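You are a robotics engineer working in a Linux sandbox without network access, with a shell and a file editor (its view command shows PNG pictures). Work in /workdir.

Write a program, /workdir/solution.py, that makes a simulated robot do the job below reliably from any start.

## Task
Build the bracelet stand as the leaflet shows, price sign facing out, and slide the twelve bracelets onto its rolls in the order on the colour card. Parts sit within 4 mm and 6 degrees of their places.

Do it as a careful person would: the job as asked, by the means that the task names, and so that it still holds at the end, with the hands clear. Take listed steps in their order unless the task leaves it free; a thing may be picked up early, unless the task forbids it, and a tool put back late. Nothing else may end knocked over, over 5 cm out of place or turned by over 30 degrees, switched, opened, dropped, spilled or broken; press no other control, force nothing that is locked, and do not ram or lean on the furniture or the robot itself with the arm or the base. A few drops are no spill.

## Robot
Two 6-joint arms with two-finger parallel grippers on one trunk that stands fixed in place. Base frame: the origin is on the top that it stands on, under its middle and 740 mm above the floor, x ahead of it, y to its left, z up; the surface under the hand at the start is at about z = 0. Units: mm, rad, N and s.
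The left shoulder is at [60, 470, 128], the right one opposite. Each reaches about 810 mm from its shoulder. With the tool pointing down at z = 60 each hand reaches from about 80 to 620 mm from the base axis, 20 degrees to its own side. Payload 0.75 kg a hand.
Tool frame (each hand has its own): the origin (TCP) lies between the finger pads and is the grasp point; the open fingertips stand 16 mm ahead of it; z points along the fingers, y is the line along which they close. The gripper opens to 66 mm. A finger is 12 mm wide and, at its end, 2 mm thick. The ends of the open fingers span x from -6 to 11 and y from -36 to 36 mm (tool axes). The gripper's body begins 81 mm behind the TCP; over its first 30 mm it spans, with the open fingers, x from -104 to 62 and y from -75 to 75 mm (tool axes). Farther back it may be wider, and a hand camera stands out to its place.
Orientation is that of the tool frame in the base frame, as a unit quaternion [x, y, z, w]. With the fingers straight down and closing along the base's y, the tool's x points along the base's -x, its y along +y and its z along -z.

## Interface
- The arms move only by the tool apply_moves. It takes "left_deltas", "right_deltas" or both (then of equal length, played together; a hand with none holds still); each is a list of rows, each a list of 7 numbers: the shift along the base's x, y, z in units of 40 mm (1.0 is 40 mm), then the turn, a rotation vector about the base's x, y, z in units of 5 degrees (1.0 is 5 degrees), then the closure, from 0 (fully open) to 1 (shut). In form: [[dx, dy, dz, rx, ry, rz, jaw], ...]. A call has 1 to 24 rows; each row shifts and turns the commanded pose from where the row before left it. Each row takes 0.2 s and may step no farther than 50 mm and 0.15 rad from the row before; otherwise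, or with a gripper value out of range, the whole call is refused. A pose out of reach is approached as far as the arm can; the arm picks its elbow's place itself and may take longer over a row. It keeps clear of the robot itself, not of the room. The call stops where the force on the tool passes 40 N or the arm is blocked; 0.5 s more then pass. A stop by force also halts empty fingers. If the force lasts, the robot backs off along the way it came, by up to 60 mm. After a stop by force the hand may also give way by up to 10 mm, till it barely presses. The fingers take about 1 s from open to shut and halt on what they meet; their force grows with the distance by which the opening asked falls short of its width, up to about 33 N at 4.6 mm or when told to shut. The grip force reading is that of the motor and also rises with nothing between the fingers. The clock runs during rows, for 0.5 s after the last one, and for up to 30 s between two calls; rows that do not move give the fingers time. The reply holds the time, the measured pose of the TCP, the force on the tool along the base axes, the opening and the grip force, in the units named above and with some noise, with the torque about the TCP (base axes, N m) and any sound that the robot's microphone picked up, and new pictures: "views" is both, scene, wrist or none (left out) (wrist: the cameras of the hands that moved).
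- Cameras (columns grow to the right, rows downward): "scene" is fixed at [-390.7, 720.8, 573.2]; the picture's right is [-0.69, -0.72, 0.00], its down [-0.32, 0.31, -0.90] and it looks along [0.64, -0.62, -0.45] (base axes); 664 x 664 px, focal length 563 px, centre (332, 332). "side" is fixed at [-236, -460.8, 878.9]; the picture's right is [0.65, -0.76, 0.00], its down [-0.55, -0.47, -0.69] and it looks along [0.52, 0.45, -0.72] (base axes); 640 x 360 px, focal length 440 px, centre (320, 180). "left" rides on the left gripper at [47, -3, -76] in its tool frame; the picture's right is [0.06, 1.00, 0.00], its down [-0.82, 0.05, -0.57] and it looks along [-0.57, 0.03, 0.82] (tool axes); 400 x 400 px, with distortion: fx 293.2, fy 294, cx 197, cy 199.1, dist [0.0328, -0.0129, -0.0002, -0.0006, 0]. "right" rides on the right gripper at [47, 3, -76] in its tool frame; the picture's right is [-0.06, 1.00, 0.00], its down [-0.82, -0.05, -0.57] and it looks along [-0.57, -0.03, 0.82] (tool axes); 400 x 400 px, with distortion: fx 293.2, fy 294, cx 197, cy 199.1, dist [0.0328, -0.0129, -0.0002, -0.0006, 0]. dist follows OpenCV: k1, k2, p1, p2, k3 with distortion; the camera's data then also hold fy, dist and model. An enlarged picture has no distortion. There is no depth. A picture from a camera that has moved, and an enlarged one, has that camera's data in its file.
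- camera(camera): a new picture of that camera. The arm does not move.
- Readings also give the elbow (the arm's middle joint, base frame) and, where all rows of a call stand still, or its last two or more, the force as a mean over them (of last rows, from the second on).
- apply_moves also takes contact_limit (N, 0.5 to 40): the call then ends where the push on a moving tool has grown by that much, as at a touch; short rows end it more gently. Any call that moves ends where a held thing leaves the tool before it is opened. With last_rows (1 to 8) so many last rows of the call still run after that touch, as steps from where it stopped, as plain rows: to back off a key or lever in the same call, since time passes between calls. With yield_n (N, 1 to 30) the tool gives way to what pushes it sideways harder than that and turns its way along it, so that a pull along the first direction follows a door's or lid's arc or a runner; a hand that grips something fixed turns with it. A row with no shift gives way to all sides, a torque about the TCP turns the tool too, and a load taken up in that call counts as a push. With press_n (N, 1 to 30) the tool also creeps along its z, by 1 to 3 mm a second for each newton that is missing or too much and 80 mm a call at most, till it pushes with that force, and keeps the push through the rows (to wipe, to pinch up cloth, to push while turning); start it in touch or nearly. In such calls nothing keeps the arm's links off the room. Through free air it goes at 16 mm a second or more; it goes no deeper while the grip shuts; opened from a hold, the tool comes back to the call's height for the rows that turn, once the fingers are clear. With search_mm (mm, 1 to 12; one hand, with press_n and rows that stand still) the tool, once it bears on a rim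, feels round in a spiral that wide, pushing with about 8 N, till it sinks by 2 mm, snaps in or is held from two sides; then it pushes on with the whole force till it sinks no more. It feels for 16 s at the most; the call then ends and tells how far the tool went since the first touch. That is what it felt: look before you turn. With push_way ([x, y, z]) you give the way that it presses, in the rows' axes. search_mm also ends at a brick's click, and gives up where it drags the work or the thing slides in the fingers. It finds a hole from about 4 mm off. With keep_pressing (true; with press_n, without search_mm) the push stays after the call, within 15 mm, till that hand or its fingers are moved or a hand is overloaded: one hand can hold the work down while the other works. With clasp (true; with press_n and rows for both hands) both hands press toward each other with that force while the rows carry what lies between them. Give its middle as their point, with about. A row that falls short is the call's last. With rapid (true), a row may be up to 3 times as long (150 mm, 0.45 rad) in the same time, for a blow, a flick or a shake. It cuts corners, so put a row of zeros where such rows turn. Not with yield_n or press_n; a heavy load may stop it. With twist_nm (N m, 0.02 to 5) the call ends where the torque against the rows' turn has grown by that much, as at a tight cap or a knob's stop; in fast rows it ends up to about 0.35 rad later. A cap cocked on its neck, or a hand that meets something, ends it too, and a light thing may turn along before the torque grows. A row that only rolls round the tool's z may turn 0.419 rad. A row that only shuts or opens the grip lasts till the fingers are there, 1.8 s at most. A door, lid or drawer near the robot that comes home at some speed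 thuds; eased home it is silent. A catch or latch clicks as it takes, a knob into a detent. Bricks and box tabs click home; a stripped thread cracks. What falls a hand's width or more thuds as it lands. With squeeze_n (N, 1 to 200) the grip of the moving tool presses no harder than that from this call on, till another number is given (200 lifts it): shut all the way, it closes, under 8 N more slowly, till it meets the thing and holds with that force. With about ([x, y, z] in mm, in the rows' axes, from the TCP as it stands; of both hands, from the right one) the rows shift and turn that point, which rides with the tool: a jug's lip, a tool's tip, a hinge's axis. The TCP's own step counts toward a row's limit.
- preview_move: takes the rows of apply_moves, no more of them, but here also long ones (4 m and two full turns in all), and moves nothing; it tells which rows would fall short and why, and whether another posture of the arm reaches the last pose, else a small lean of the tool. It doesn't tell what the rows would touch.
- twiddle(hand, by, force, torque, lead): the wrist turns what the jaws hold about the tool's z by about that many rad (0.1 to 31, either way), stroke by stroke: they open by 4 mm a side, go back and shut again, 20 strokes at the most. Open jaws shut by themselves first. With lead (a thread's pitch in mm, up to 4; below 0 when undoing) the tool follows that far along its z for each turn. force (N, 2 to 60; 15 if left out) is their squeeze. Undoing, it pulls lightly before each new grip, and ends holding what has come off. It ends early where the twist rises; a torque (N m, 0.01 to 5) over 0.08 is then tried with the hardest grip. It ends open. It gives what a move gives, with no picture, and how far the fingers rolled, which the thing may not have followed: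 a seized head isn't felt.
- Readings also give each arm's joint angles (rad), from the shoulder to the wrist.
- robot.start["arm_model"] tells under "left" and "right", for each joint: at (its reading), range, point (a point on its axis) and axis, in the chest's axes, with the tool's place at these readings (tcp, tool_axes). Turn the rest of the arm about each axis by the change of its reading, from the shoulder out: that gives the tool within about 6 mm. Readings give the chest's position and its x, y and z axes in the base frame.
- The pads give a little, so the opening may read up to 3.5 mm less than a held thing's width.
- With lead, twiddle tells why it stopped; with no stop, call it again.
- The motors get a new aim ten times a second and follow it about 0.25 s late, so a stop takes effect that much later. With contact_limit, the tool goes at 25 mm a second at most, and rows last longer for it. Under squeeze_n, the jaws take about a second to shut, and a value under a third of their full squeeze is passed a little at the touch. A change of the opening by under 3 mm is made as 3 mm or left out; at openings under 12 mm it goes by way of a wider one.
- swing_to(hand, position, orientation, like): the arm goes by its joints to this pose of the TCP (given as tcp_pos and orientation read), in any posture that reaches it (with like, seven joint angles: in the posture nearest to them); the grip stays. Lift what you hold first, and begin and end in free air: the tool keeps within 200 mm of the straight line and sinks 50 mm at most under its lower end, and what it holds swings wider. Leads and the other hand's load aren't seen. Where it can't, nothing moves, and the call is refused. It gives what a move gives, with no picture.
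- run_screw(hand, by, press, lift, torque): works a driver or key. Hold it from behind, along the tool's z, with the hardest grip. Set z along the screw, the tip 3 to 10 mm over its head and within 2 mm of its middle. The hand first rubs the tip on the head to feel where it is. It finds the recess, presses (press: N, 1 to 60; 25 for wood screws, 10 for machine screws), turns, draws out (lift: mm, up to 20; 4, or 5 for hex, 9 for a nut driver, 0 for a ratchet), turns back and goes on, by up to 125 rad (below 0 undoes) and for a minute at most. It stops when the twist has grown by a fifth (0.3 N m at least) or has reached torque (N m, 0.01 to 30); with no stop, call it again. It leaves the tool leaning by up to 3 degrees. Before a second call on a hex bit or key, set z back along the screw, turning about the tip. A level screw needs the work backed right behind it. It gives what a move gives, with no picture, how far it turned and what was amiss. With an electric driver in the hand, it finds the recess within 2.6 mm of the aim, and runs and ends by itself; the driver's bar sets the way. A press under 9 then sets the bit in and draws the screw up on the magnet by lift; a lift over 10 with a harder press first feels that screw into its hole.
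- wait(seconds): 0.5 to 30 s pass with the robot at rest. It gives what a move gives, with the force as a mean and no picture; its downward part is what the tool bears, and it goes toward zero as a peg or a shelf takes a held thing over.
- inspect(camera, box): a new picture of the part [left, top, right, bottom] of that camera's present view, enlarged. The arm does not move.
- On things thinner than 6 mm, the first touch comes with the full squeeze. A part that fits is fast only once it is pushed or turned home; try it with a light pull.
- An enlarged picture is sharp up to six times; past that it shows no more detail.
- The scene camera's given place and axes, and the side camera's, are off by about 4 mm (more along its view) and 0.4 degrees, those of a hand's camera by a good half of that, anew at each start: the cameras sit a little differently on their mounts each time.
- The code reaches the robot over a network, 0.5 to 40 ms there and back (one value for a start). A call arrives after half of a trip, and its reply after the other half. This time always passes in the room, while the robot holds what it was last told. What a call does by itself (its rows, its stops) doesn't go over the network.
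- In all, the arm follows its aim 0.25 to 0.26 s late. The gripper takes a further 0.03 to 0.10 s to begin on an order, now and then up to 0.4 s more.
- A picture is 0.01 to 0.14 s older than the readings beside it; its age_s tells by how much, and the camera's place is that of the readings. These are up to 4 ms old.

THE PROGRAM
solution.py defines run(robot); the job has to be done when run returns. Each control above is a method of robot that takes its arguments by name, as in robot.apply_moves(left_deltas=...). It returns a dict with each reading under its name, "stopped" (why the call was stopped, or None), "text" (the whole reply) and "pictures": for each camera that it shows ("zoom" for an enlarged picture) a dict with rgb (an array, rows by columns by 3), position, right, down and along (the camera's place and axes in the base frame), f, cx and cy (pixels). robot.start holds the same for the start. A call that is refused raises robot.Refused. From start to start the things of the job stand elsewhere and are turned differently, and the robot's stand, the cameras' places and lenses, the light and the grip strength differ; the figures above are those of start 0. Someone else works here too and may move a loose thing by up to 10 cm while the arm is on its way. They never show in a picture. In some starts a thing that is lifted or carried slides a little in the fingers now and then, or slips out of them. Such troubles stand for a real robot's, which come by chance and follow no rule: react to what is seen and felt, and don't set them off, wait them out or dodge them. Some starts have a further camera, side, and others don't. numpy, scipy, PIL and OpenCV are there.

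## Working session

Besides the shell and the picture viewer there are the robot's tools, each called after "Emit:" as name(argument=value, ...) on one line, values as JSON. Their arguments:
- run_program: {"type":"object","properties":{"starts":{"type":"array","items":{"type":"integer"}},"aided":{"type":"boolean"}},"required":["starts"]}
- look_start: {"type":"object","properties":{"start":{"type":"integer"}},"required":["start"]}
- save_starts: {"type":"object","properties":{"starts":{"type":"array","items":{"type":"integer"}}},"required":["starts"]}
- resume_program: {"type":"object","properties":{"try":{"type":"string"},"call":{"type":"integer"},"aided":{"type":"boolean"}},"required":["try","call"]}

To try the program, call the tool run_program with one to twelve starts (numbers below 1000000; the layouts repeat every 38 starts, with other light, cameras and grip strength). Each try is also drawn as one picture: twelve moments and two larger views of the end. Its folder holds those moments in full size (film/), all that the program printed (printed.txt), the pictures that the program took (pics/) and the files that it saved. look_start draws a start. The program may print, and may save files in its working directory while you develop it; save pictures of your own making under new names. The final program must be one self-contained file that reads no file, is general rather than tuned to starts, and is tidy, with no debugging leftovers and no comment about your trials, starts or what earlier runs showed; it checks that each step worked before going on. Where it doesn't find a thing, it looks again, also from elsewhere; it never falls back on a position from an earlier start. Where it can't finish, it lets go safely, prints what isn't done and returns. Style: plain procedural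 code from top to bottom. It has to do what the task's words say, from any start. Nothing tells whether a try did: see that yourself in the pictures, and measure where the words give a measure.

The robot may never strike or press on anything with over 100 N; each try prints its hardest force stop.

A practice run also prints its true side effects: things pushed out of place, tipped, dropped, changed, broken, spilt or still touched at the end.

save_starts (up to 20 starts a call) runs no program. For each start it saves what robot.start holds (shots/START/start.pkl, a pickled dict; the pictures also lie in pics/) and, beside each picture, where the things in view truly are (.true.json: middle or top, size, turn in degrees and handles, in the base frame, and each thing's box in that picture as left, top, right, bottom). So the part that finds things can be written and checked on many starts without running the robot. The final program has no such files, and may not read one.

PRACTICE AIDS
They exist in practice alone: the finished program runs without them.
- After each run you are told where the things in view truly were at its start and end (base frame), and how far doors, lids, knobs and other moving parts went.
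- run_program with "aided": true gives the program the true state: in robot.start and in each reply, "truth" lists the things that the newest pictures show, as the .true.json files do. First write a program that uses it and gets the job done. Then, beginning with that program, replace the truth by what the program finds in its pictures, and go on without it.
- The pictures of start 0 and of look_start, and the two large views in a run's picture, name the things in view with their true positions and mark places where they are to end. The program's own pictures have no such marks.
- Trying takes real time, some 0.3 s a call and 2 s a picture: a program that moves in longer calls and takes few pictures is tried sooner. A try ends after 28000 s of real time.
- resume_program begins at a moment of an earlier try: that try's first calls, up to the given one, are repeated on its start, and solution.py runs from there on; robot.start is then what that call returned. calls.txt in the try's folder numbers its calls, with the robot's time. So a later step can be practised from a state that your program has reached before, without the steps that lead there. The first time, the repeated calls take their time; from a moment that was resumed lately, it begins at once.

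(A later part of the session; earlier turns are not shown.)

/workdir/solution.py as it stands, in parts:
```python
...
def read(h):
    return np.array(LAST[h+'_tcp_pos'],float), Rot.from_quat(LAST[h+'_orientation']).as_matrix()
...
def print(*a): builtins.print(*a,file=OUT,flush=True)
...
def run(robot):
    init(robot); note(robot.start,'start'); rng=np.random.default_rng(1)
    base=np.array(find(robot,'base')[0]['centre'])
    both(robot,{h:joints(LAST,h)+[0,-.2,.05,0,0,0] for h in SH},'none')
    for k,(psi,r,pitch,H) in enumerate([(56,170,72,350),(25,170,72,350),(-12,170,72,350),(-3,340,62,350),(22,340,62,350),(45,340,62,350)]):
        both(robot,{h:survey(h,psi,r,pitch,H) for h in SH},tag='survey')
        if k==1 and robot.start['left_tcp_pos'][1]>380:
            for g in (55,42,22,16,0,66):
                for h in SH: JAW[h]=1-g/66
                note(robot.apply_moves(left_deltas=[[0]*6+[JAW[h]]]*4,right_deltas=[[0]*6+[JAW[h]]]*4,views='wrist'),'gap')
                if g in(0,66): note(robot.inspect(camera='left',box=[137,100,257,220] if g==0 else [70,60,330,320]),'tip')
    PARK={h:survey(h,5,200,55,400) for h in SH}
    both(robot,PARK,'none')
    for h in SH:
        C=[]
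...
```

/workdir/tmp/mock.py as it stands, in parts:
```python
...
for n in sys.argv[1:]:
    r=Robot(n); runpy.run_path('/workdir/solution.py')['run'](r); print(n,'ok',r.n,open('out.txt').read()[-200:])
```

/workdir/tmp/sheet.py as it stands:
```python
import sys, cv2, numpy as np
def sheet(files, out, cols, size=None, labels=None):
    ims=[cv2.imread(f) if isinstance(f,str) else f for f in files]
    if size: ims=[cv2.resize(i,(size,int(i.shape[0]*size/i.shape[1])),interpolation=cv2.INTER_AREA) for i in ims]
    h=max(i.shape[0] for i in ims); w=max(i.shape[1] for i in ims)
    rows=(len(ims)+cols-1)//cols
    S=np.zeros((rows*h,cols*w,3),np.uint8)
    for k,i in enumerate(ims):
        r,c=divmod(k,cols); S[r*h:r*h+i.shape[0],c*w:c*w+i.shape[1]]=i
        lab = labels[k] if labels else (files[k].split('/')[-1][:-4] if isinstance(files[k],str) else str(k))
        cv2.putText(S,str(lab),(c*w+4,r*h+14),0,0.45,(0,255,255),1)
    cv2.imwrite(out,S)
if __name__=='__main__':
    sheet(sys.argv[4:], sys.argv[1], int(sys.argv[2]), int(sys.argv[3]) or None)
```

View /workdir/tmp/a.png

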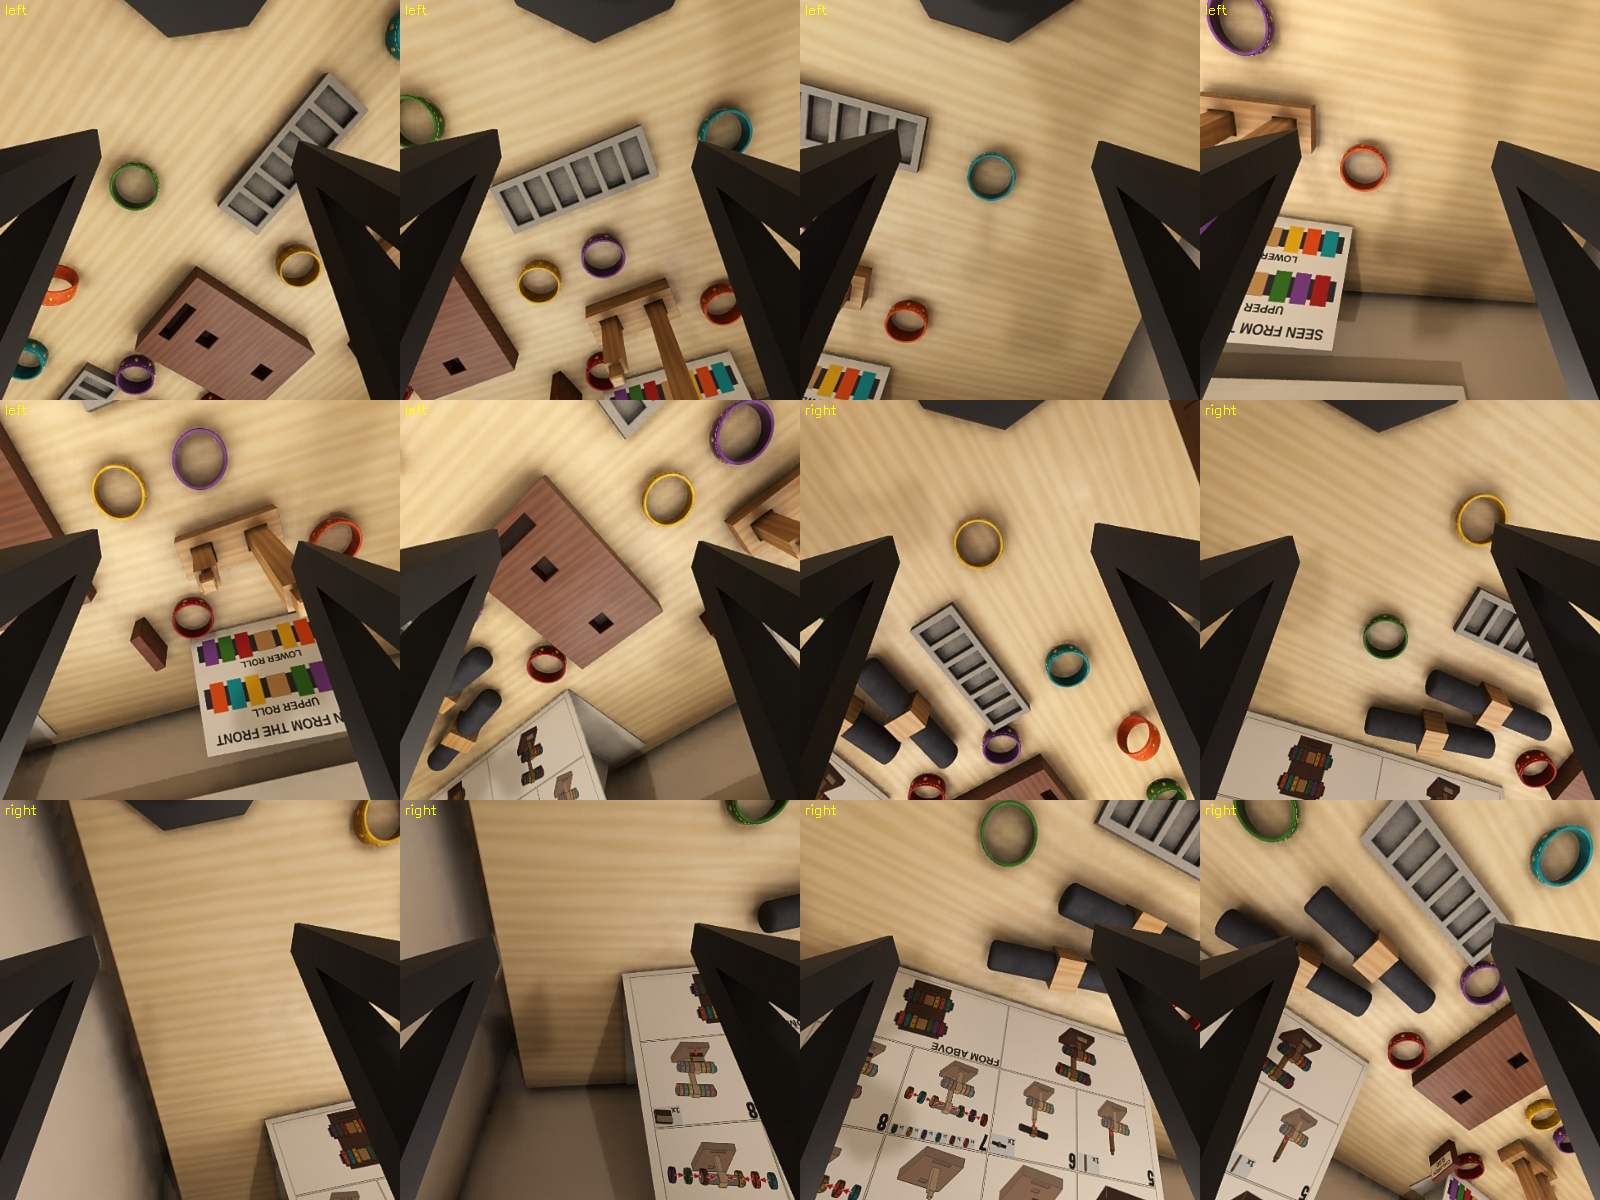

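```bash
cd /workdir; python3 - <<'EOF'
s=open('solution.py').read()
s=s.replace("[(56,170,72,350),(25,170,72,350),(-12,170,72,350),(-3,340,62,350),(22,340,62,350),(45,340,62,350)]","[(68,250,72,350),(48,170,72,350),(20,170,72,350),(-12,170,72,350),(-3,340,62,350),(22,340,62,350),(45,340,62,350)]")
s=s.replace("if k==1 and robot.start['left_tcp_pos'][1]>380:","if 0:")
open('solution.py','w').write(s)
EOF
timeout 300 python3 tmp/mock.py 0 2 5 9 11 12 17 18 2>&1 | tr '\n' ' '
python3 - <<'EOF'
import pickle,json,numpy as np
for n in range(20):
    s=pickle.load(open(f'/workdir/shots/{n}/start.pkl','rb'))
    t=json.load(open(f'/workdir/shots/{n}/pics/000_scene.true.json'))['things']
    print(n,s['chest position'],s['chest axes'][0],s['left_tcp_pos'],s['right_tcp_pos'],[x['centre'] for x in t if 'base' in x['name']])
print(t[0]); print(s.keys())
L=pickle.load(open('/workdir/runs/007_start13/log.pkl','rb'))
print(L[3]['text'][:1500])
EOF
```

```text
0 ok 22 left 47 right 17  2 ok 23 left 46 right 52  5 ok 23 left 116 right 20  9 ok 22 left 75 right 41  11 ok 22 left 48 right 35  12 ok 24 left 50 right 46  17 ok 22 left 27 right 82  18 ok 21 left 17 right 19  0 [0.0, -0.3, 128.0] [1.0, 0.0004, 0.0] [367.0, 313.7, 221.2] [340.5, -91.4, 219.7] [[547.0, 102.0, 15.0]]
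1 [0.1, 0.1, 128.0] [1.0, 0.0, 0.0] [360.9, 210.0, 219.6] [320.4, -146.9, 219.7] [[384.0, 30.0, 15.0]]
2 [0.0, 0.0, 127.9] [1.0, 0.0, 0.0] [291.0, 201.3, 310.4] [349.3, -52.9, 219.4] [[419.0, -17.0, 15.0]]
3 [0.2, 0.0, 128.1] [1.0, 0.0, 0.0] [332.8, 364.1, 288.5] [351.7, -34.9, 218.1] [[395.0, 100.0, 15.0]]
4 [-0.0, -0.1, 127.9] [1.0, 0.0004, 0.0] [336.4, 104.7, 220.1] [321.3, -146.3, 252.4] [[386.0, -53.0, 15.0]]
5 [-0.1, -0.1, 127.9] [1.0, 0.0004, 0.0] [313.2, 347.7, 339.2] [289.8, 6.9, 208.8] [[193.0, 103.0, 15.0]]
6 [0.0, -0.0, 128.0] [1.0, 0.0004, 0.0] [348.3, 229.9, 220.2] [339.9, -93.7, 218.5] [[395.0, 0.0, 15.0]]
7 [-0.1, 0.1, 128.0] [1.0, 0.0004, 0.0] [396.3, 469.7, 255.9] [396.0, -365.6, 260.6] [[372.0, -71.0, 15.0]]
8 [-0.1, 0.2, 127.9] [1.0, 0.0, 0.0] [321.2, 145.9, 219.7] [323.7, -139.5, 219.3] [[366.0, -28.0, 15.0]]
9 [-0.1, -0.0, 128.0] [1.0, 0.0, 0.0] [311.2, 166.7, 248.0] [319.6, -149.5, 219.9] [[345.0, 50.0, 15.0]]
10 [0.0, 0.0, 128.0] [1.0, 0.0, 0.0] [326.9, 131.8, 219.3] [364.9, -201.6, 219.9] [[335.0, 51.0, 15.0]]
11 [-0.2, 0.0, 128.0] [1.0, 0.0, 0.0] [282.8, 212.6, 290.9] [348.4, -55.2, 219.7] [[481.0, 22.0, 15.0]]
12 [0.0, -0.1, 128.2] [1.0, 0.0, 0.0] [324.3, 138.1, 220.8] [329.4, -126.2, 264.1] [[425.0, 15.0, 15.0]]
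13 [0.2, -0.1, 128.3] [1.0, 0.0, 0.0] [293.2, 384.1, 264.0] [395.5, -470.6, 203.4] [[395.0, 100.0, 15.0]]
14 [0.0, 0.1, 128.1] [1.0, 0.0, 0.0] [354.7, 219.3, 220.2] [347.3, -63.5, 218.4] [[395.0, 0.0, 15.0]]
15 [0.1, -0.1, 128.0] [1.0, 0.0, 0.0] [335.5, 106.6, 219.0] [317.7, -152.7, 219.6] [[395.0, 0.0, 15.0]]
16 [-0.0, -0.0, 128.0] [1.0, 0.0004, 0.0] [316.3, 155.8, 220.0] [274.8, -90.3, 270.0] [[395.0, 0.0, 15.0]]
17 [0.1, 0.1, 128.0] [1.0, 0.0, 0.0] [327.7, 130.1, 220.5] [322.7, -142.2, 220.1] [[389.0, -83.0, 15.0]]
18 [0.1, 0.1, 128.1] [1.0, 0.0, 0.0] [295.1, 195.5, 302.5] [342.1, -88.9, 240.3] [[594.0, -16.0, 15.0]]
19 [-0.0, -0.2, 128.0] [1.0, 0.0004, 0.0] [290.9, 201.3, 296.6] [336.7, -103.4, 218.9] [[395.0, 0.0, 15.0]]
{'name': 'weighted stand base', 'centre': [395.0, 0.0, 15.0], 'size': [140.0, 210.0, 30.0], 'yaw': -90.0, 'tilt': 0, 'foot_top_z': [0.0, 30.0], 'box': [256, 261, 364, 339]}
dict_keys(['stopped', 'text', 'clock', 'left_tcp_pos', 'left_orientation', 'left_ft_force', 'left_ft_torque', 'left_finger_gap', 'left_gripper_force', 'left_joint angles', 'left_elbow', 'right_tcp_pos', 'right_orientation', 'right_ft_force', 'right_ft_torque', 'right_finger_gap', 'right_gripper_force', 'right_joint angles', 'right_elbow', 'chest position', 'chest axes', 'pictures', 'arm_model'])
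clock: 6.0
left_tcp_pos: [233.7, 389.0, 263.4]
left_orientation: [0.216, 0.965, 0.029, -0.146]
left_ft_force: [-3.3, 1.3, -2.7]
left_mean force: [-3.06, 1.71, -3.2]
left_ft_torque: [-0.02, -0.11, 0.0]
left_finger_gap: 66.0
left_gripper_force: 0.0
left_joint angles: [0.431, -0.356, 0.0, 1.845, 0.005, 1.951, -0.009]
left_elbow: [16.0, 490.0, 430.0]
right_tcp_pos: [235.7, -387.0, 265.6]
right_orientation: [-0.217, 0.965, -0.032, -0.141]
right_ft_force: [0.1, 0.3, -0.5]
right_mean force: [-0.05, -0.07, -1.18]
right_ft_torque: [0.11, -0.11, 0.03]
right_finger_gap: 66.0
right_gripper_force: 0.0
right_joint angles: [0.442, -0.351, 0.0, 1.833, 0.0, 1.951, 0.0]
right_elbow: [16.9, -489.9, 430.0]
left joints allow a turn about the tool's z of: [2.967, -2.967]
right joints allow a turn about the tool's z of: [2.967, -2.967]
chest position: [0.2, -0.1, 128.3]
chest axes: [[1.0, 0.0, 0.0], [0.0, 1.0, 0.0], [0.0, 0.0, 1.0]]
```

Emit:
run_program(starts=[0,2,43,9,49,12,17,56], aided=true)

```text
start 0: the program ran to its end; ended at 64 s after 22 calls; force stops 0; side effects: none; picture: runs/008_start0/film.png
truly, at the start (base frame, mm): weighted stand base middle [547.0, 102.0, 15.0], turned 96.0 degrees; short oak post middle [443.0, 362.0, 57.0], turned -71.0 degrees; velvet roll middle [395.0, -150.0, 21.0], turned -90.0 degrees; studded bracelet middle [540.0, 421.0, 10.0], turned -75.0 degrees; studded bracelet middle [104.0, 121.0, 10.0], turned -16.0 degrees; studded bracelet middle [362.0, 84.0, 10.0], turned -116.0 degrees; studded bracelet middle [153.0, 4.0, 10.0], turned 39.0 degrees; studded bracelet middle [396.0, -26.0, 10.0], turned 106.0 degrees; studded bracelet middle [142.0, -96.0, 10.0], turned -134.0 degrees; tall oak post middle [421.0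, 422.0, 95.0], turned -71.0 degrees; velvet roll middle [477.0, -220.0, 21.0], turned -102.0 degrees; studded bracelet middle [284.0, 483.0, 10.0], turned 23.0 degrees; studded bracelet middle [341.0, 188.0, 10.0], turned 167.0 degrees; studded bracelet middle [255.0, 398.0, 10.0], turned -154.0 degrees; studded bracelet middle [382.0, -313.0, 10.0], turned -17.0 degrees; studded bracelet middle [254.0, -341.0, 10.0], turned 165.0 degrees
truly, at the end (base frame, mm): weighted stand base middle [547.0, 102.0, 15.0], turned 96.0 degrees; short oak post middle [443.0, 362.0, 57.0], turned -71.0 degrees; velvet roll middle [395.0, -150.0, 21.0], turned -90.0 degrees; studded bracelet middle [540.0, 421.0, 10.0], turned -75.0 degrees; studded bracelet middle [104.0, 121.0, 10.0], turned -16.0 degrees; studded bracelet middle [362.0, 84.0, 10.0], turned -116.0 degrees; studded bracelet middle [153.0, 4.0, 10.0], turned 39.0 degrees; studded bracelet middle [396.0, -26.0, 10.0], turned 106.0 degrees; studded bracelet middle [142.0, -96.0, 10.0], turned -134.0 degrees; tall oak post middle [421.0, 422.0, 95.0], turned -71.0 degrees; velvet roll middle [477.0, -220.0, 21.0], turned -102.0 degrees; studded bracelet middle [284.0, 483.0, 10.0], turned 23.0 degrees; studded bracelet middle [341.0, 188.0, 10.0], turned 167.0 degrees; studded bracelet middle [255.0, 398.0, 10.0], turned -154.0 degrees; studded bracelet middle [382.0, -313.0, 10.0], turned -17.0 degrees; studded bracelet middle [254.0, -341.0, 10.0], turned 165.0 degrees

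start 2: the program ran to its end; ended at 63 s after 23 calls; force stops 0; side effects: none; picture: runs/008_start2/film.png
truly, at the start (base frame, mm): weighted stand base middle [419.0, -17.0, 15.0], turned 177.0 degrees; short oak post middle [399.0, 148.0, 57.0], turned -73.0 degrees; velvet roll middle [375.0, -318.0, 21.0], turned -89.0 degrees; studded bracelet middle [381.0, 293.0, 10.0], turned 28.0 degrees; studded bracelet middle [318.0, 444.0, 10.0], turned 122.0 degrees; studded bracelet middle [236.0, 62.0, 10.0], turned -139.0 degrees; studded bracelet middle [256.0, -430.0, 10.0], turned -99.0 degrees; studded bracelet middle [145.0, -237.0, 10.0], turned 176.0 degrees; studded bracelet middle [354.0, -194.0, 10.0], turned 27.0 degrees; tall oak post middle [380.0, 209.0, 95.0], turned -73.0 degrees; velvet roll middle [459.0, -307.0, 21.0], turned 105.0 degrees; studded bracelet middle [500.0, 281.0, 10.0], turned 144.0 degrees; studded bracelet middle [536.0, 367.0, 10.0], turned -37.0 degrees; studded bracelet middle [87.0, 271.0, 10.0], turned -85.0 degrees; studded bracelet middle [142.0, -319.0, 10.0], turned 81.0 degrees; studded bracelet middle [223.0, -49.0, 10.0], turned 100.0 degrees
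truly, at the end (base frame, mm): weighted stand base middle [419.0, -17.0, 15.0], turned 177.0 degrees; short oak post middle [399.0, 148.0, 57.0], turned -73.0 degrees; velvet roll middle [375.0, -318.0, 21.0], turned -89.0 degrees; studded bracelet middle [381.0, 293.0, 10.0], turned 28.0 degrees; studded bracelet middle [318.0, 444.0, 10.0], turned 122.0 degrees; studded bracelet middle [236.0, 62.0, 10.0], turned -139.0 degrees; studded bracelet middle [256.0, -430.0, 10.0], turned -99.0 degrees; studded bracelet middle [145.0, -237.0, 10.0], turned 176.0 degrees; studded bracelet middle [354.0, -194.0, 10.0], turned 27.0 degrees; tall oak post middle [380.0, 209.0, 95.0], turned -73.0 degrees; velvet roll middle [459.0, -307.0, 21.0], turned 105.0 degrees; studded bracelet middle [500.0, 281.0, 10.0], turned 144.0 degrees; studded bracelet middle [536.0, 367.0, 10.0], turned -37.0 degrees; studded bracelet middle [87.0, 271.0, 10.0], turned -85.0 degrees; studded bracelet middle [142.0, -319.0, 10.0], turned 81.0 degrees; studded bracelet middle [223.0, -49.0, 10.0], turned 100.0 degrees

start 43: the program ran to its end; ended at 65 s after 23 calls; force stops 0; side effects: none; picture: runs/008_start43/film.png
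truly, at the start (base frame, mm): weighted stand base middle [193.0, 103.0, 15.0], turned 61.0 degrees; short oak post middle [520.0, 314.0, 57.0], turned -109.0 degrees; velvet roll middle [395.0, -150.0, 21.0], turned -90.0 degrees; studded bracelet middle [397.0, 424.0, 10.0], turned 70.0 degrees; studded bracelet middle [510.0, 166.0, 10.0], turned 123.0 degrees; studded bracelet middle [405.0, 312.0, 10.0], turned 64.0 degrees; studded bracelet middle [349.0, -128.0, 28.0], turned 177.0 degrees; studded bracelet middle [532.0, 71.0, 10.0], turned -106.0 degrees; studded bracelet middle [178.0, -211.0, 10.0], turned 15.0 degrees; tall oak post middle [541.0, 375.0, 95.0], turned -109.0 degrees; velvet roll middle [481.0, -168.0, 21.0], turned -72.0 degrees; studded bracelet middle [91.0, 295.0, 10.0], turned 164.0 degrees; studded bracelet middle [335.0, 522.0, 10.0], turned -151.0 degrees; studded bracelet middle [383.0, 115.0, 10.0], turned 179.0 degrees; studded bracelet middle [282.0, -319.0, 10.0], turned -22.0 degrees; studded bracelet middle [391.0, 34.0, 10.0], turned 131.0 degrees
truly, at the end (base frame, mm): weighted stand base middle [193.0, 103.0, 15.0], turned 61.0 degrees; short oak post middle [520.0, 314.0, 57.0], turned -109.0 degrees; velvet roll middle [395.0, -150.0, 21.0], turned -90.0 degrees; studded bracelet middle [397.0, 424.0, 10.0], turned 70.0 degrees; studded bracelet middle [510.0, 166.0, 10.0], turned 123.0 degrees; studded bracelet middle [405.0, 312.0, 10.0], turned 64.0 degrees; studded bracelet middle [349.0, -128.0, 28.0], turned 177.0 degrees; studded bracelet middle [532.0, 71.0, 10.0], turned -106.0 degrees; studded bracelet middle [178.0, -211.0, 10.0], turned 15.0 degrees; tall oak post middle [541.0, 375.0, 95.0],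 turned -109.0 degrees; velvet roll middle [481.0, -168.0, 21.0], turned -72.0 degrees; studded bracelet middle [91.0, 295.0, 10.0], turned 164.0 degrees; studded bracelet middle [335.0, 522.0, 10.0], turned -151.0 degrees; studded bracelet middle [383.0, 115.0, 10.0], turned 179.0 degrees; studded bracelet middle [282.0, -319.0, 10.0], turned -22.0 degrees; studded bracelet middle [391.0, 34.0, 10.0], turned 131.0 degrees

start 9: the program ran to its end; ended at 62 s after 22 calls; force stops 0; side effects: none; picture: runs/008_start9/film.png
truly, at the start (base frame, mm): weighted stand base middle [345.0, 50.0, 15.0], turned -90.0 degrees; short oak post middle [408.0, 319.0, 57.0], turned -87.0 degrees; velvet roll middle [359.0, -162.0, 21.0], turned -90.0 degrees; studded bracelet middle [137.0, 327.0, 10.0], turned -113.0 degrees; studded bracelet middle [393.0, 181.0, 10.0], turned -161.0 degrees; studded bracelet middle [159.0, 83.0, 28.0], turned 54.0 degrees; studded bracelet middle [261.0, -187.0, 32.0], turned -93.0 degrees; studded bracelet middle [139.0, -31.0, 10.0], turned 46.0 degrees; studded bracelet middle [79.0, -241.0, 10.0], turned -119.0 degrees; tall oak post middle [405.0, 383.0, 95.0], turned -87.0 degrees; velvet roll middle [420.0, -200.0, 21.0], turned -90.0 degrees; studded bracelet middle [324.0, 281.0, 10.0], turned 135.0 degrees; studded bracelet middle [328.0, 356.0, 10.0], turned -142.0 degrees; studded bracelet middle [217.0, 506.0, 10.0], turned 34.0 degrees; studded bracelet middle [129.0, -124.0, 10.0], turned -15.0 degrees; studded bracelet middle [292.0, -56.0, 10.0], turned 33.0 degrees
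truly, at the end (base frame, mm): weighted stand base middle [345.0, 50.0, 15.0], turned -90.0 degrees; short oak post middle [408.0, 319.0, 57.0], turned -87.0 degrees; velvet roll middle [359.0, -162.0, 21.0], turned -90.0 degrees; studded bracelet middle [137.0, 327.0, 10.0], turned -113.0 degrees; studded bracelet middle [393.0, 181.0, 10.0], turned -161.0 degrees; studded bracelet middle [159.0, 83.0, 28.0], turned 54.0 degrees; studded bracelet middle [261.0, -187.0, 32.0], turned -93.0 degrees; studded bracelet middle [139.0, -31.0, 10.0], turned 46.0 degrees; studded bracelet middle [79.0, -241.0, 10.0], turned -119.0 degrees; tall oak post middle [405.0, 383.0, 95.0], turned -87.0 degrees; velvet roll middle [420.0, -200.0, 21.0], turned -90.0 degrees; studded bracelet middle [324.0, 281.0, 10.0], turned 135.0 degrees; studded bracelet middle [328.0, 356.0, 10.0], turned -142.0 degrees; studded bracelet middle [217.0, 506.0, 10.0], turned 34.0 degrees; studded bracelet middle [129.0, -124.0, 10.0], turned -15.0 degrees; studded bracelet middle [292.0, -56.0, 10.0], turned 33.0 degrees

start 49: the program ran to its end; ended at 62 s after 22 calls; force stops 0; side effects: none; picture: runs/008_start49/film.png
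truly, at the start (base frame, mm): weighted stand base middle [481.0, 22.0, 15.0], turned 180.0 degrees; short oak post middle [474.0, 198.0, 57.0], turned -110.0 degrees; velvet roll middle [395.0, -250.0, 21.0], turned -90.0 degrees; studded bracelet middle [554.0, 387.0, 10.0], turned 81.0 degrees; studded bracelet middle [469.0, 420.0, 10.0], turned 92.0 degrees; studded bracelet middle [387.0, 188.0, 10.0], turned -118.0 degrees; studded bracelet middle [358.0, 35.0, 10.0], turned -95.0 degrees; studded bracelet middle [189.0, -326.0, 10.0], turned -173.0 degrees; studded bracelet middle [299.0, -187.0, 28.0], turned 176.0 degrees; tall oak post middle [496.0, 258.0, 95.0], turned -110.0 degrees; velvet roll middle [483.0, -307.0, 21.0], turned -77.0 degrees; studded bracelet middle [236.0, 415.0, 10.0], turned -155.0 degrees; studded bracelet middle [378.0, 353.0, 10.0], turned -111.0 degrees; studded bracelet middle [184.0, 273.0, 10.0], turned -122.0 degrees; studded bracelet middle [132.0, -240.0, 32.0], turned -122.0 degrees; studded bracelet middle [304.0, -407.0, 10.0], turned -77.0 degrees
truly, at the end (base frame, mm): weighted stand base middle [481.0, 22.0, 15.0], turned 180.0 degrees; short oak post middle [474.0, 198.0, 57.0], turned -110.0 degrees; velvet roll middle [395.0, -250.0, 21.0], turned -90.0 degrees; studded bracelet middle [554.0, 387.0, 10.0], turned 81.0 degrees; studded bracelet middle [469.0, 420.0, 10.0], turned 92.0 degrees; studded bracelet middle [387.0, 188.0, 10.0], turned -118.0 degrees; studded bracelet middle [358.0, 35.0, 10.0], turned -95.0 degrees; studded bracelet middle [189.0, -326.0, 10.0], turned -173.0 degrees; studded bracelet middle [299.0, -187.0, 28.0], turned 176.0 degrees; tall oak post middle [496.0, 258.0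, 95.0], turned -110.0 degrees; velvet roll middle [483.0, -307.0, 21.0], turned -77.0 degrees; studded bracelet middle [236.0, 415.0, 10.0], turned -155.0 degrees; studded bracelet middle [378.0, 353.0, 10.0], turned -111.0 degrees; studded bracelet middle [184.0, 273.0, 10.0], turned -122.0 degrees; studded bracelet middle [132.0, -240.0, 32.0], turned -122.0 degrees; studded bracelet middle [304.0, -407.0, 10.0], turned -77.0 degrees

start 12: the program ran to its end; ended at 64 s after 24 calls; force stops 0; side effects: none; picture: runs/008_start12/film.png
truly, at the start (base frame, mm): weighted stand base middle [425.0, 15.0, 15.0], turned -93.0 degrees; short oak post middle [485.0, 146.0, 57.0], turned -60.0 degrees; velvet roll middle [404.0, -220.0, 21.0], turned -88.0 degrees; studded bracelet middle [198.0, 378.0, 10.0], turned -121.0 degrees; studded bracelet middle [176.0, 56.0, 10.0], turned -84.0 degrees; studded bracelet middle [524.0, 390.0, 10.0], turned 0.0 degrees; studded bracelet middle [129.0, -178.0, 10.0], turned -99.0 degrees; studded bracelet middle [130.0, -65.0, 10.0], turned 143.0 degrees; studded bracelet middle [349.0, -298.0, 28.0], turned 179.0 degrees; tall oak post middle [453.0, 202.0, 95.0], turned -60.0 degrees; velvet roll middle [481.0, -249.0, 21.0], turned -90.0 degrees; studded bracelet middle [395.0, 359.0, 10.0], turned 68.0 degrees; studded bracelet middle [151.0, 238.0, 10.0], turned -89.0 degrees; studded bracelet middle [299.0, 460.0, 10.0], turned 87.0 degrees; studded bracelet middle [197.0, -366.0, 10.0], turned 39.0 degrees; studded bracelet middle [290.0, -175.0, 32.0], turned -90.0 degrees
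truly, at the end (base frame, mm): weighted stand base middle [425.0, 15.0, 15.0], turned -93.0 degrees; short oak post middle [485.0, 146.0, 57.0], turned -60.0 degrees; velvet roll middle [404.0, -220.0, 21.0], turned -88.0 degrees; studded bracelet middle [198.0, 378.0, 10.0], turned -121.0 degrees; studded bracelet middle [176.0, 56.0, 10.0], turned -84.0 degrees; studded bracelet middle [524.0, 390.0, 10.0], turned 0.0 degrees; studded bracelet middle [129.0, -178.0, 10.0], turned -99.0 degrees; studded bracelet middle [130.0, -65.0, 10.0], turned 143.0 degrees; studded bracelet middle [349.0, -298.0, 28.0], turned 179.0 degrees; tall oak post middle [453.0, 202.0, 95.0], turned -60.0 degrees; velvet roll middle [481.0, -249.0, 21.0], turned -90.0 degrees; studded bracelet middle [395.0, 359.0, 10.0], turned 68.0 degrees; studded bracelet middle [151.0, 238.0, 10.0], turned -89.0 degrees; studded bracelet middle [299.0, 460.0, 10.0], turned 87.0 degrees; studded bracelet middle [197.0, -366.0, 10.0], turned 39.0 degrees; studded bracelet middle [290.0, -175.0, 32.0], turned -90.0 degrees

start 17: the program ran to its end; ended at 61 s after 22 calls; force stops 0; side effects: none; picture: runs/008_start17/film.png
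truly, at the start (base frame, mm): weighted stand base middle [389.0, -83.0, 15.0], turned 23.0 degrees; short oak post middle [462.0, 101.0, 57.0], turned -90.0 degrees; velvet roll middle [403.0, -335.0, 21.0], turned -94.0 degrees; studded bracelet middle [479.0, 272.0, 10.0], turned -21.0 degrees; studded bracelet middle [98.0, 210.0, 28.0], turned -113.0 degrees; studded bracelet middle [564.0, 42.0, 10.0], turned -165.0 degrees; studded bracelet middle [313.0, -350.0, 32.0], turned -89.0 degrees; studded bracelet middle [349.0, -535.0, 10.0], turned -13.0 degrees; studded bracelet middle [554.0, -66.0, 10.0], turned -118.0 degrees; tall oak post middle [463.0, 165.0, 95.0], turned -90.0 degrees; velvet roll middle [468.0, -343.0, 21.0], turned -89.0 degrees; studded bracelet middle [395.0, 280.0, 10.0], turned -81.0 degrees; studded bracelet middle [356.0, 368.0, 10.0], turned -157.0 degrees; studded bracelet middle [187.0, -66.0, 10.0], turned -116.0 degrees; studded bracelet middle [118.0, -288.0, 10.0], turned -110.0 degrees; studded bracelet middle [212.0, -221.0, 10.0], turned -152.0 degrees
truly, at the end (base frame, mm): weighted stand base middle [389.0, -83.0, 15.0], turned 23.0 degrees; short oak post middle [462.0, 101.0, 57.0], turned -90.0 degrees; velvet roll middle [403.0, -335.0, 21.0], turned -94.0 degrees; studded bracelet middle [479.0, 272.0, 10.0], turned -21.0 degrees; studded bracelet middle [98.0, 210.0, 28.0], turned -113.0 degrees; studded bracelet middle [564.0, 42.0, 10.0], turned -165.0 degrees; studded bracelet middle [313.0, -350.0, 32.0], turned -89.0 degrees; studded bracelet middle [349.0, -535.0, 10.0], turned -13.0 degrees; studded bracelet middle [554.0, -66.0, 10.0], turned -118.0 degrees; tall oak post middle [463.0, 165.0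, 95.0], turned -90.0 degrees; velvet roll middle [468.0, -343.0, 21.0], turned -89.0 degrees; studded bracelet middle [395.0, 280.0, 10.0], turned -81.0 degrees; studded bracelet middle [356.0, 368.0, 10.0], turned -157.0 degrees; studded bracelet middle [187.0, -66.0, 10.0], turned -116.0 degrees; studded bracelet middle [118.0, -288.0, 10.0], turned -110.0 degrees; studded bracelet middle [212.0, -221.0, 10.0], turned -152.0 degrees

start 56: the program ran to its end; ended at 57 s after 21 calls; force stops 0; side effects: none; picture: runs/008_start56/film.png
truly, at the start (base frame, mm): weighted stand base middle [594.0, -15.0, 15.0], turned 92.0 degrees; short oak post middle [535.0, 165.0, 57.0], turned -74.0 degrees; velvet roll middle [395.0, -250.0, 21.0], turned -90.0 degrees; studded bracelet middle [397.0, 74.0, 10.0], turned 14.0 degrees; studded bracelet middle [178.0, 183.0, 10.0], turned 88.0 degrees; studded bracelet middle [432.0, 191.0, 10.0], turned -46.0 degrees; studded bracelet middle [356.0, -47.0, 10.0], turned 12.0 degrees; studded bracelet middle [445.0, -405.0, 10.0], turned 122.0 degrees; studded bracelet middle [153.0, -222.0, 10.0], turned -108.0 degrees; tall oak post middle [517.0, 226.0, 95.0], turned -74.0 degrees; velvet roll middle [470.0, -250.0, 21.0], turned -90.0 degrees; studded bracelet middle [235.0, 72.0, 10.0], turned 115.0 degrees; studded bracelet middle [432.0, 356.0, 10.0], turned 50.0 degrees; studded bracelet middle [209.0, 391.0, 10.0], turned -17.0 degrees; studded bracelet middle [348.0, -437.0, 10.0], turned 56.0 degrees; studded bracelet middle [179.0, -316.0, 10.0], turned -137.0 degrees
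truly, at the end (base frame, mm): weighted stand base middle [594.0, -15.0, 15.0], turned 92.0 degrees; short oak post middle [535.0, 165.0, 57.0], turned -74.0 degrees; velvet roll middle [395.0, -250.0, 21.0], turned -90.0 degrees; studded bracelet middle [397.0, 74.0, 10.0], turned 14.0 degrees; studded bracelet middle [178.0, 183.0, 10.0], turned 88.0 degrees; studded bracelet middle [432.0, 191.0, 10.0], turned -46.0 degrees; studded bracelet middle [356.0, -47.0, 10.0], turned 12.0 degrees; studded bracelet middle [445.0, -405.0, 10.0], turned 122.0 degrees; studded bracelet middle [153.0, -222.0, 10.0], turned -108.0 degrees; tall oak post middle [517.0, 226.0, 95.0], turned -74.0 degrees; velvet roll middle [470.0, -250.0, 21.0], turned -90.0 degrees; studded bracelet middle [235.0, 72.0, 10.0], turned 115.0 degrees; studded bracelet middle [432.0, 356.0, 10.0], turned 50.0 degrees; studded bracelet middle [209.0, 391.0, 10.0], turned -17.0 degrees; studded bracelet middle [348.0, -437.0, 10.0], turned 56.0 degrees; studded bracelet middle [179.0, -316.0, 10.0], turned -137.0 degrees
```

```bash
cd /workdir
python3 - <<'EOF'
import sys,pickle; sys.path.insert(0,'tmp')
from sheet import sheet
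ims=[];lab=[]
for n in (0,2,43,9,49,12,17,56):
    L=pickle.load(open(f'runs/008_start{n}/log.pkl','rb'))
    S=[e for e in L if e['tag']=='survey' and e.get('pictures')]
    ims+= [S[5]['pictures']['left']['rgb'][...,::-1].copy(), S[1]['pictures']['right']['rgb'][...,::-1].copy()]; lab+=[n,n]
sheet(ims,'tmp/a.png',4,400,lab)
EOF
```

```text
(no output)
```

View /workdir/tmp/a.png

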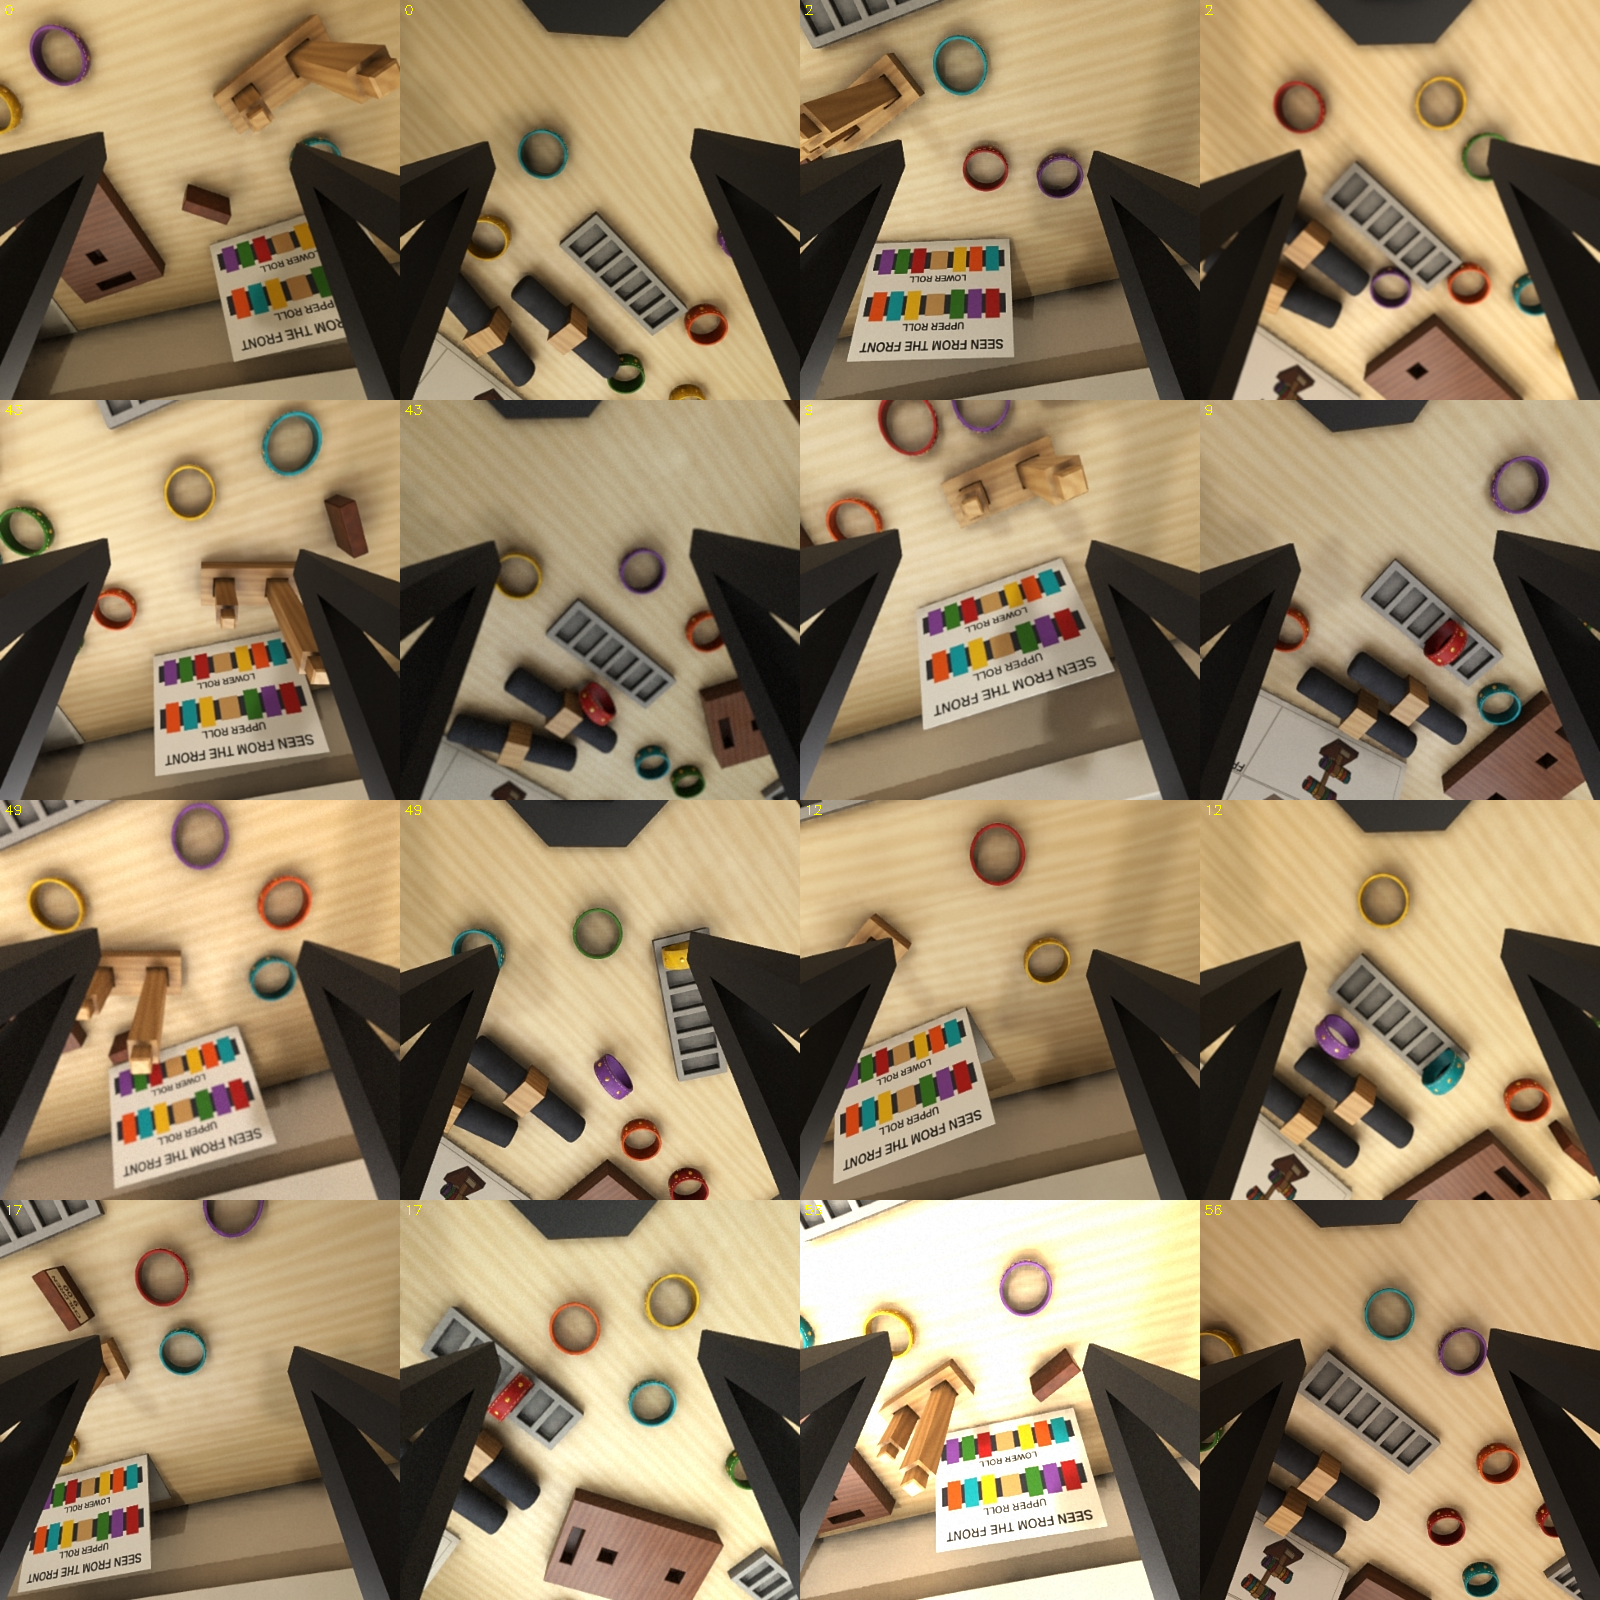

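```bash
cd /workdir; python3 - <<'EOF'
import sys,pickle,cv2,numpy as np; sys.path.insert(0,'tmp')
from sheet import sheet
L=pickle.load(open('runs/007_start13/log.pkl','rb'))
ims=[];lab=[]
g=lambda im:(255*(im/255.)**.55).astype(np.uint8)[...,::-1].copy()
for e in L:
    if e['tag']=='gap': ims.append(g(e['pictures']['left']['rgb'])); lab.append(e['left_finger_gap'])
for e in L:
    if e['tag']=='tip': ims.append(g(e['pictures']['zoom']['rgb'])); lab.append('zoom')
sheet(ims,'tmp/a.png',4,400,lab)
EOF
```

```text
(no output)
```

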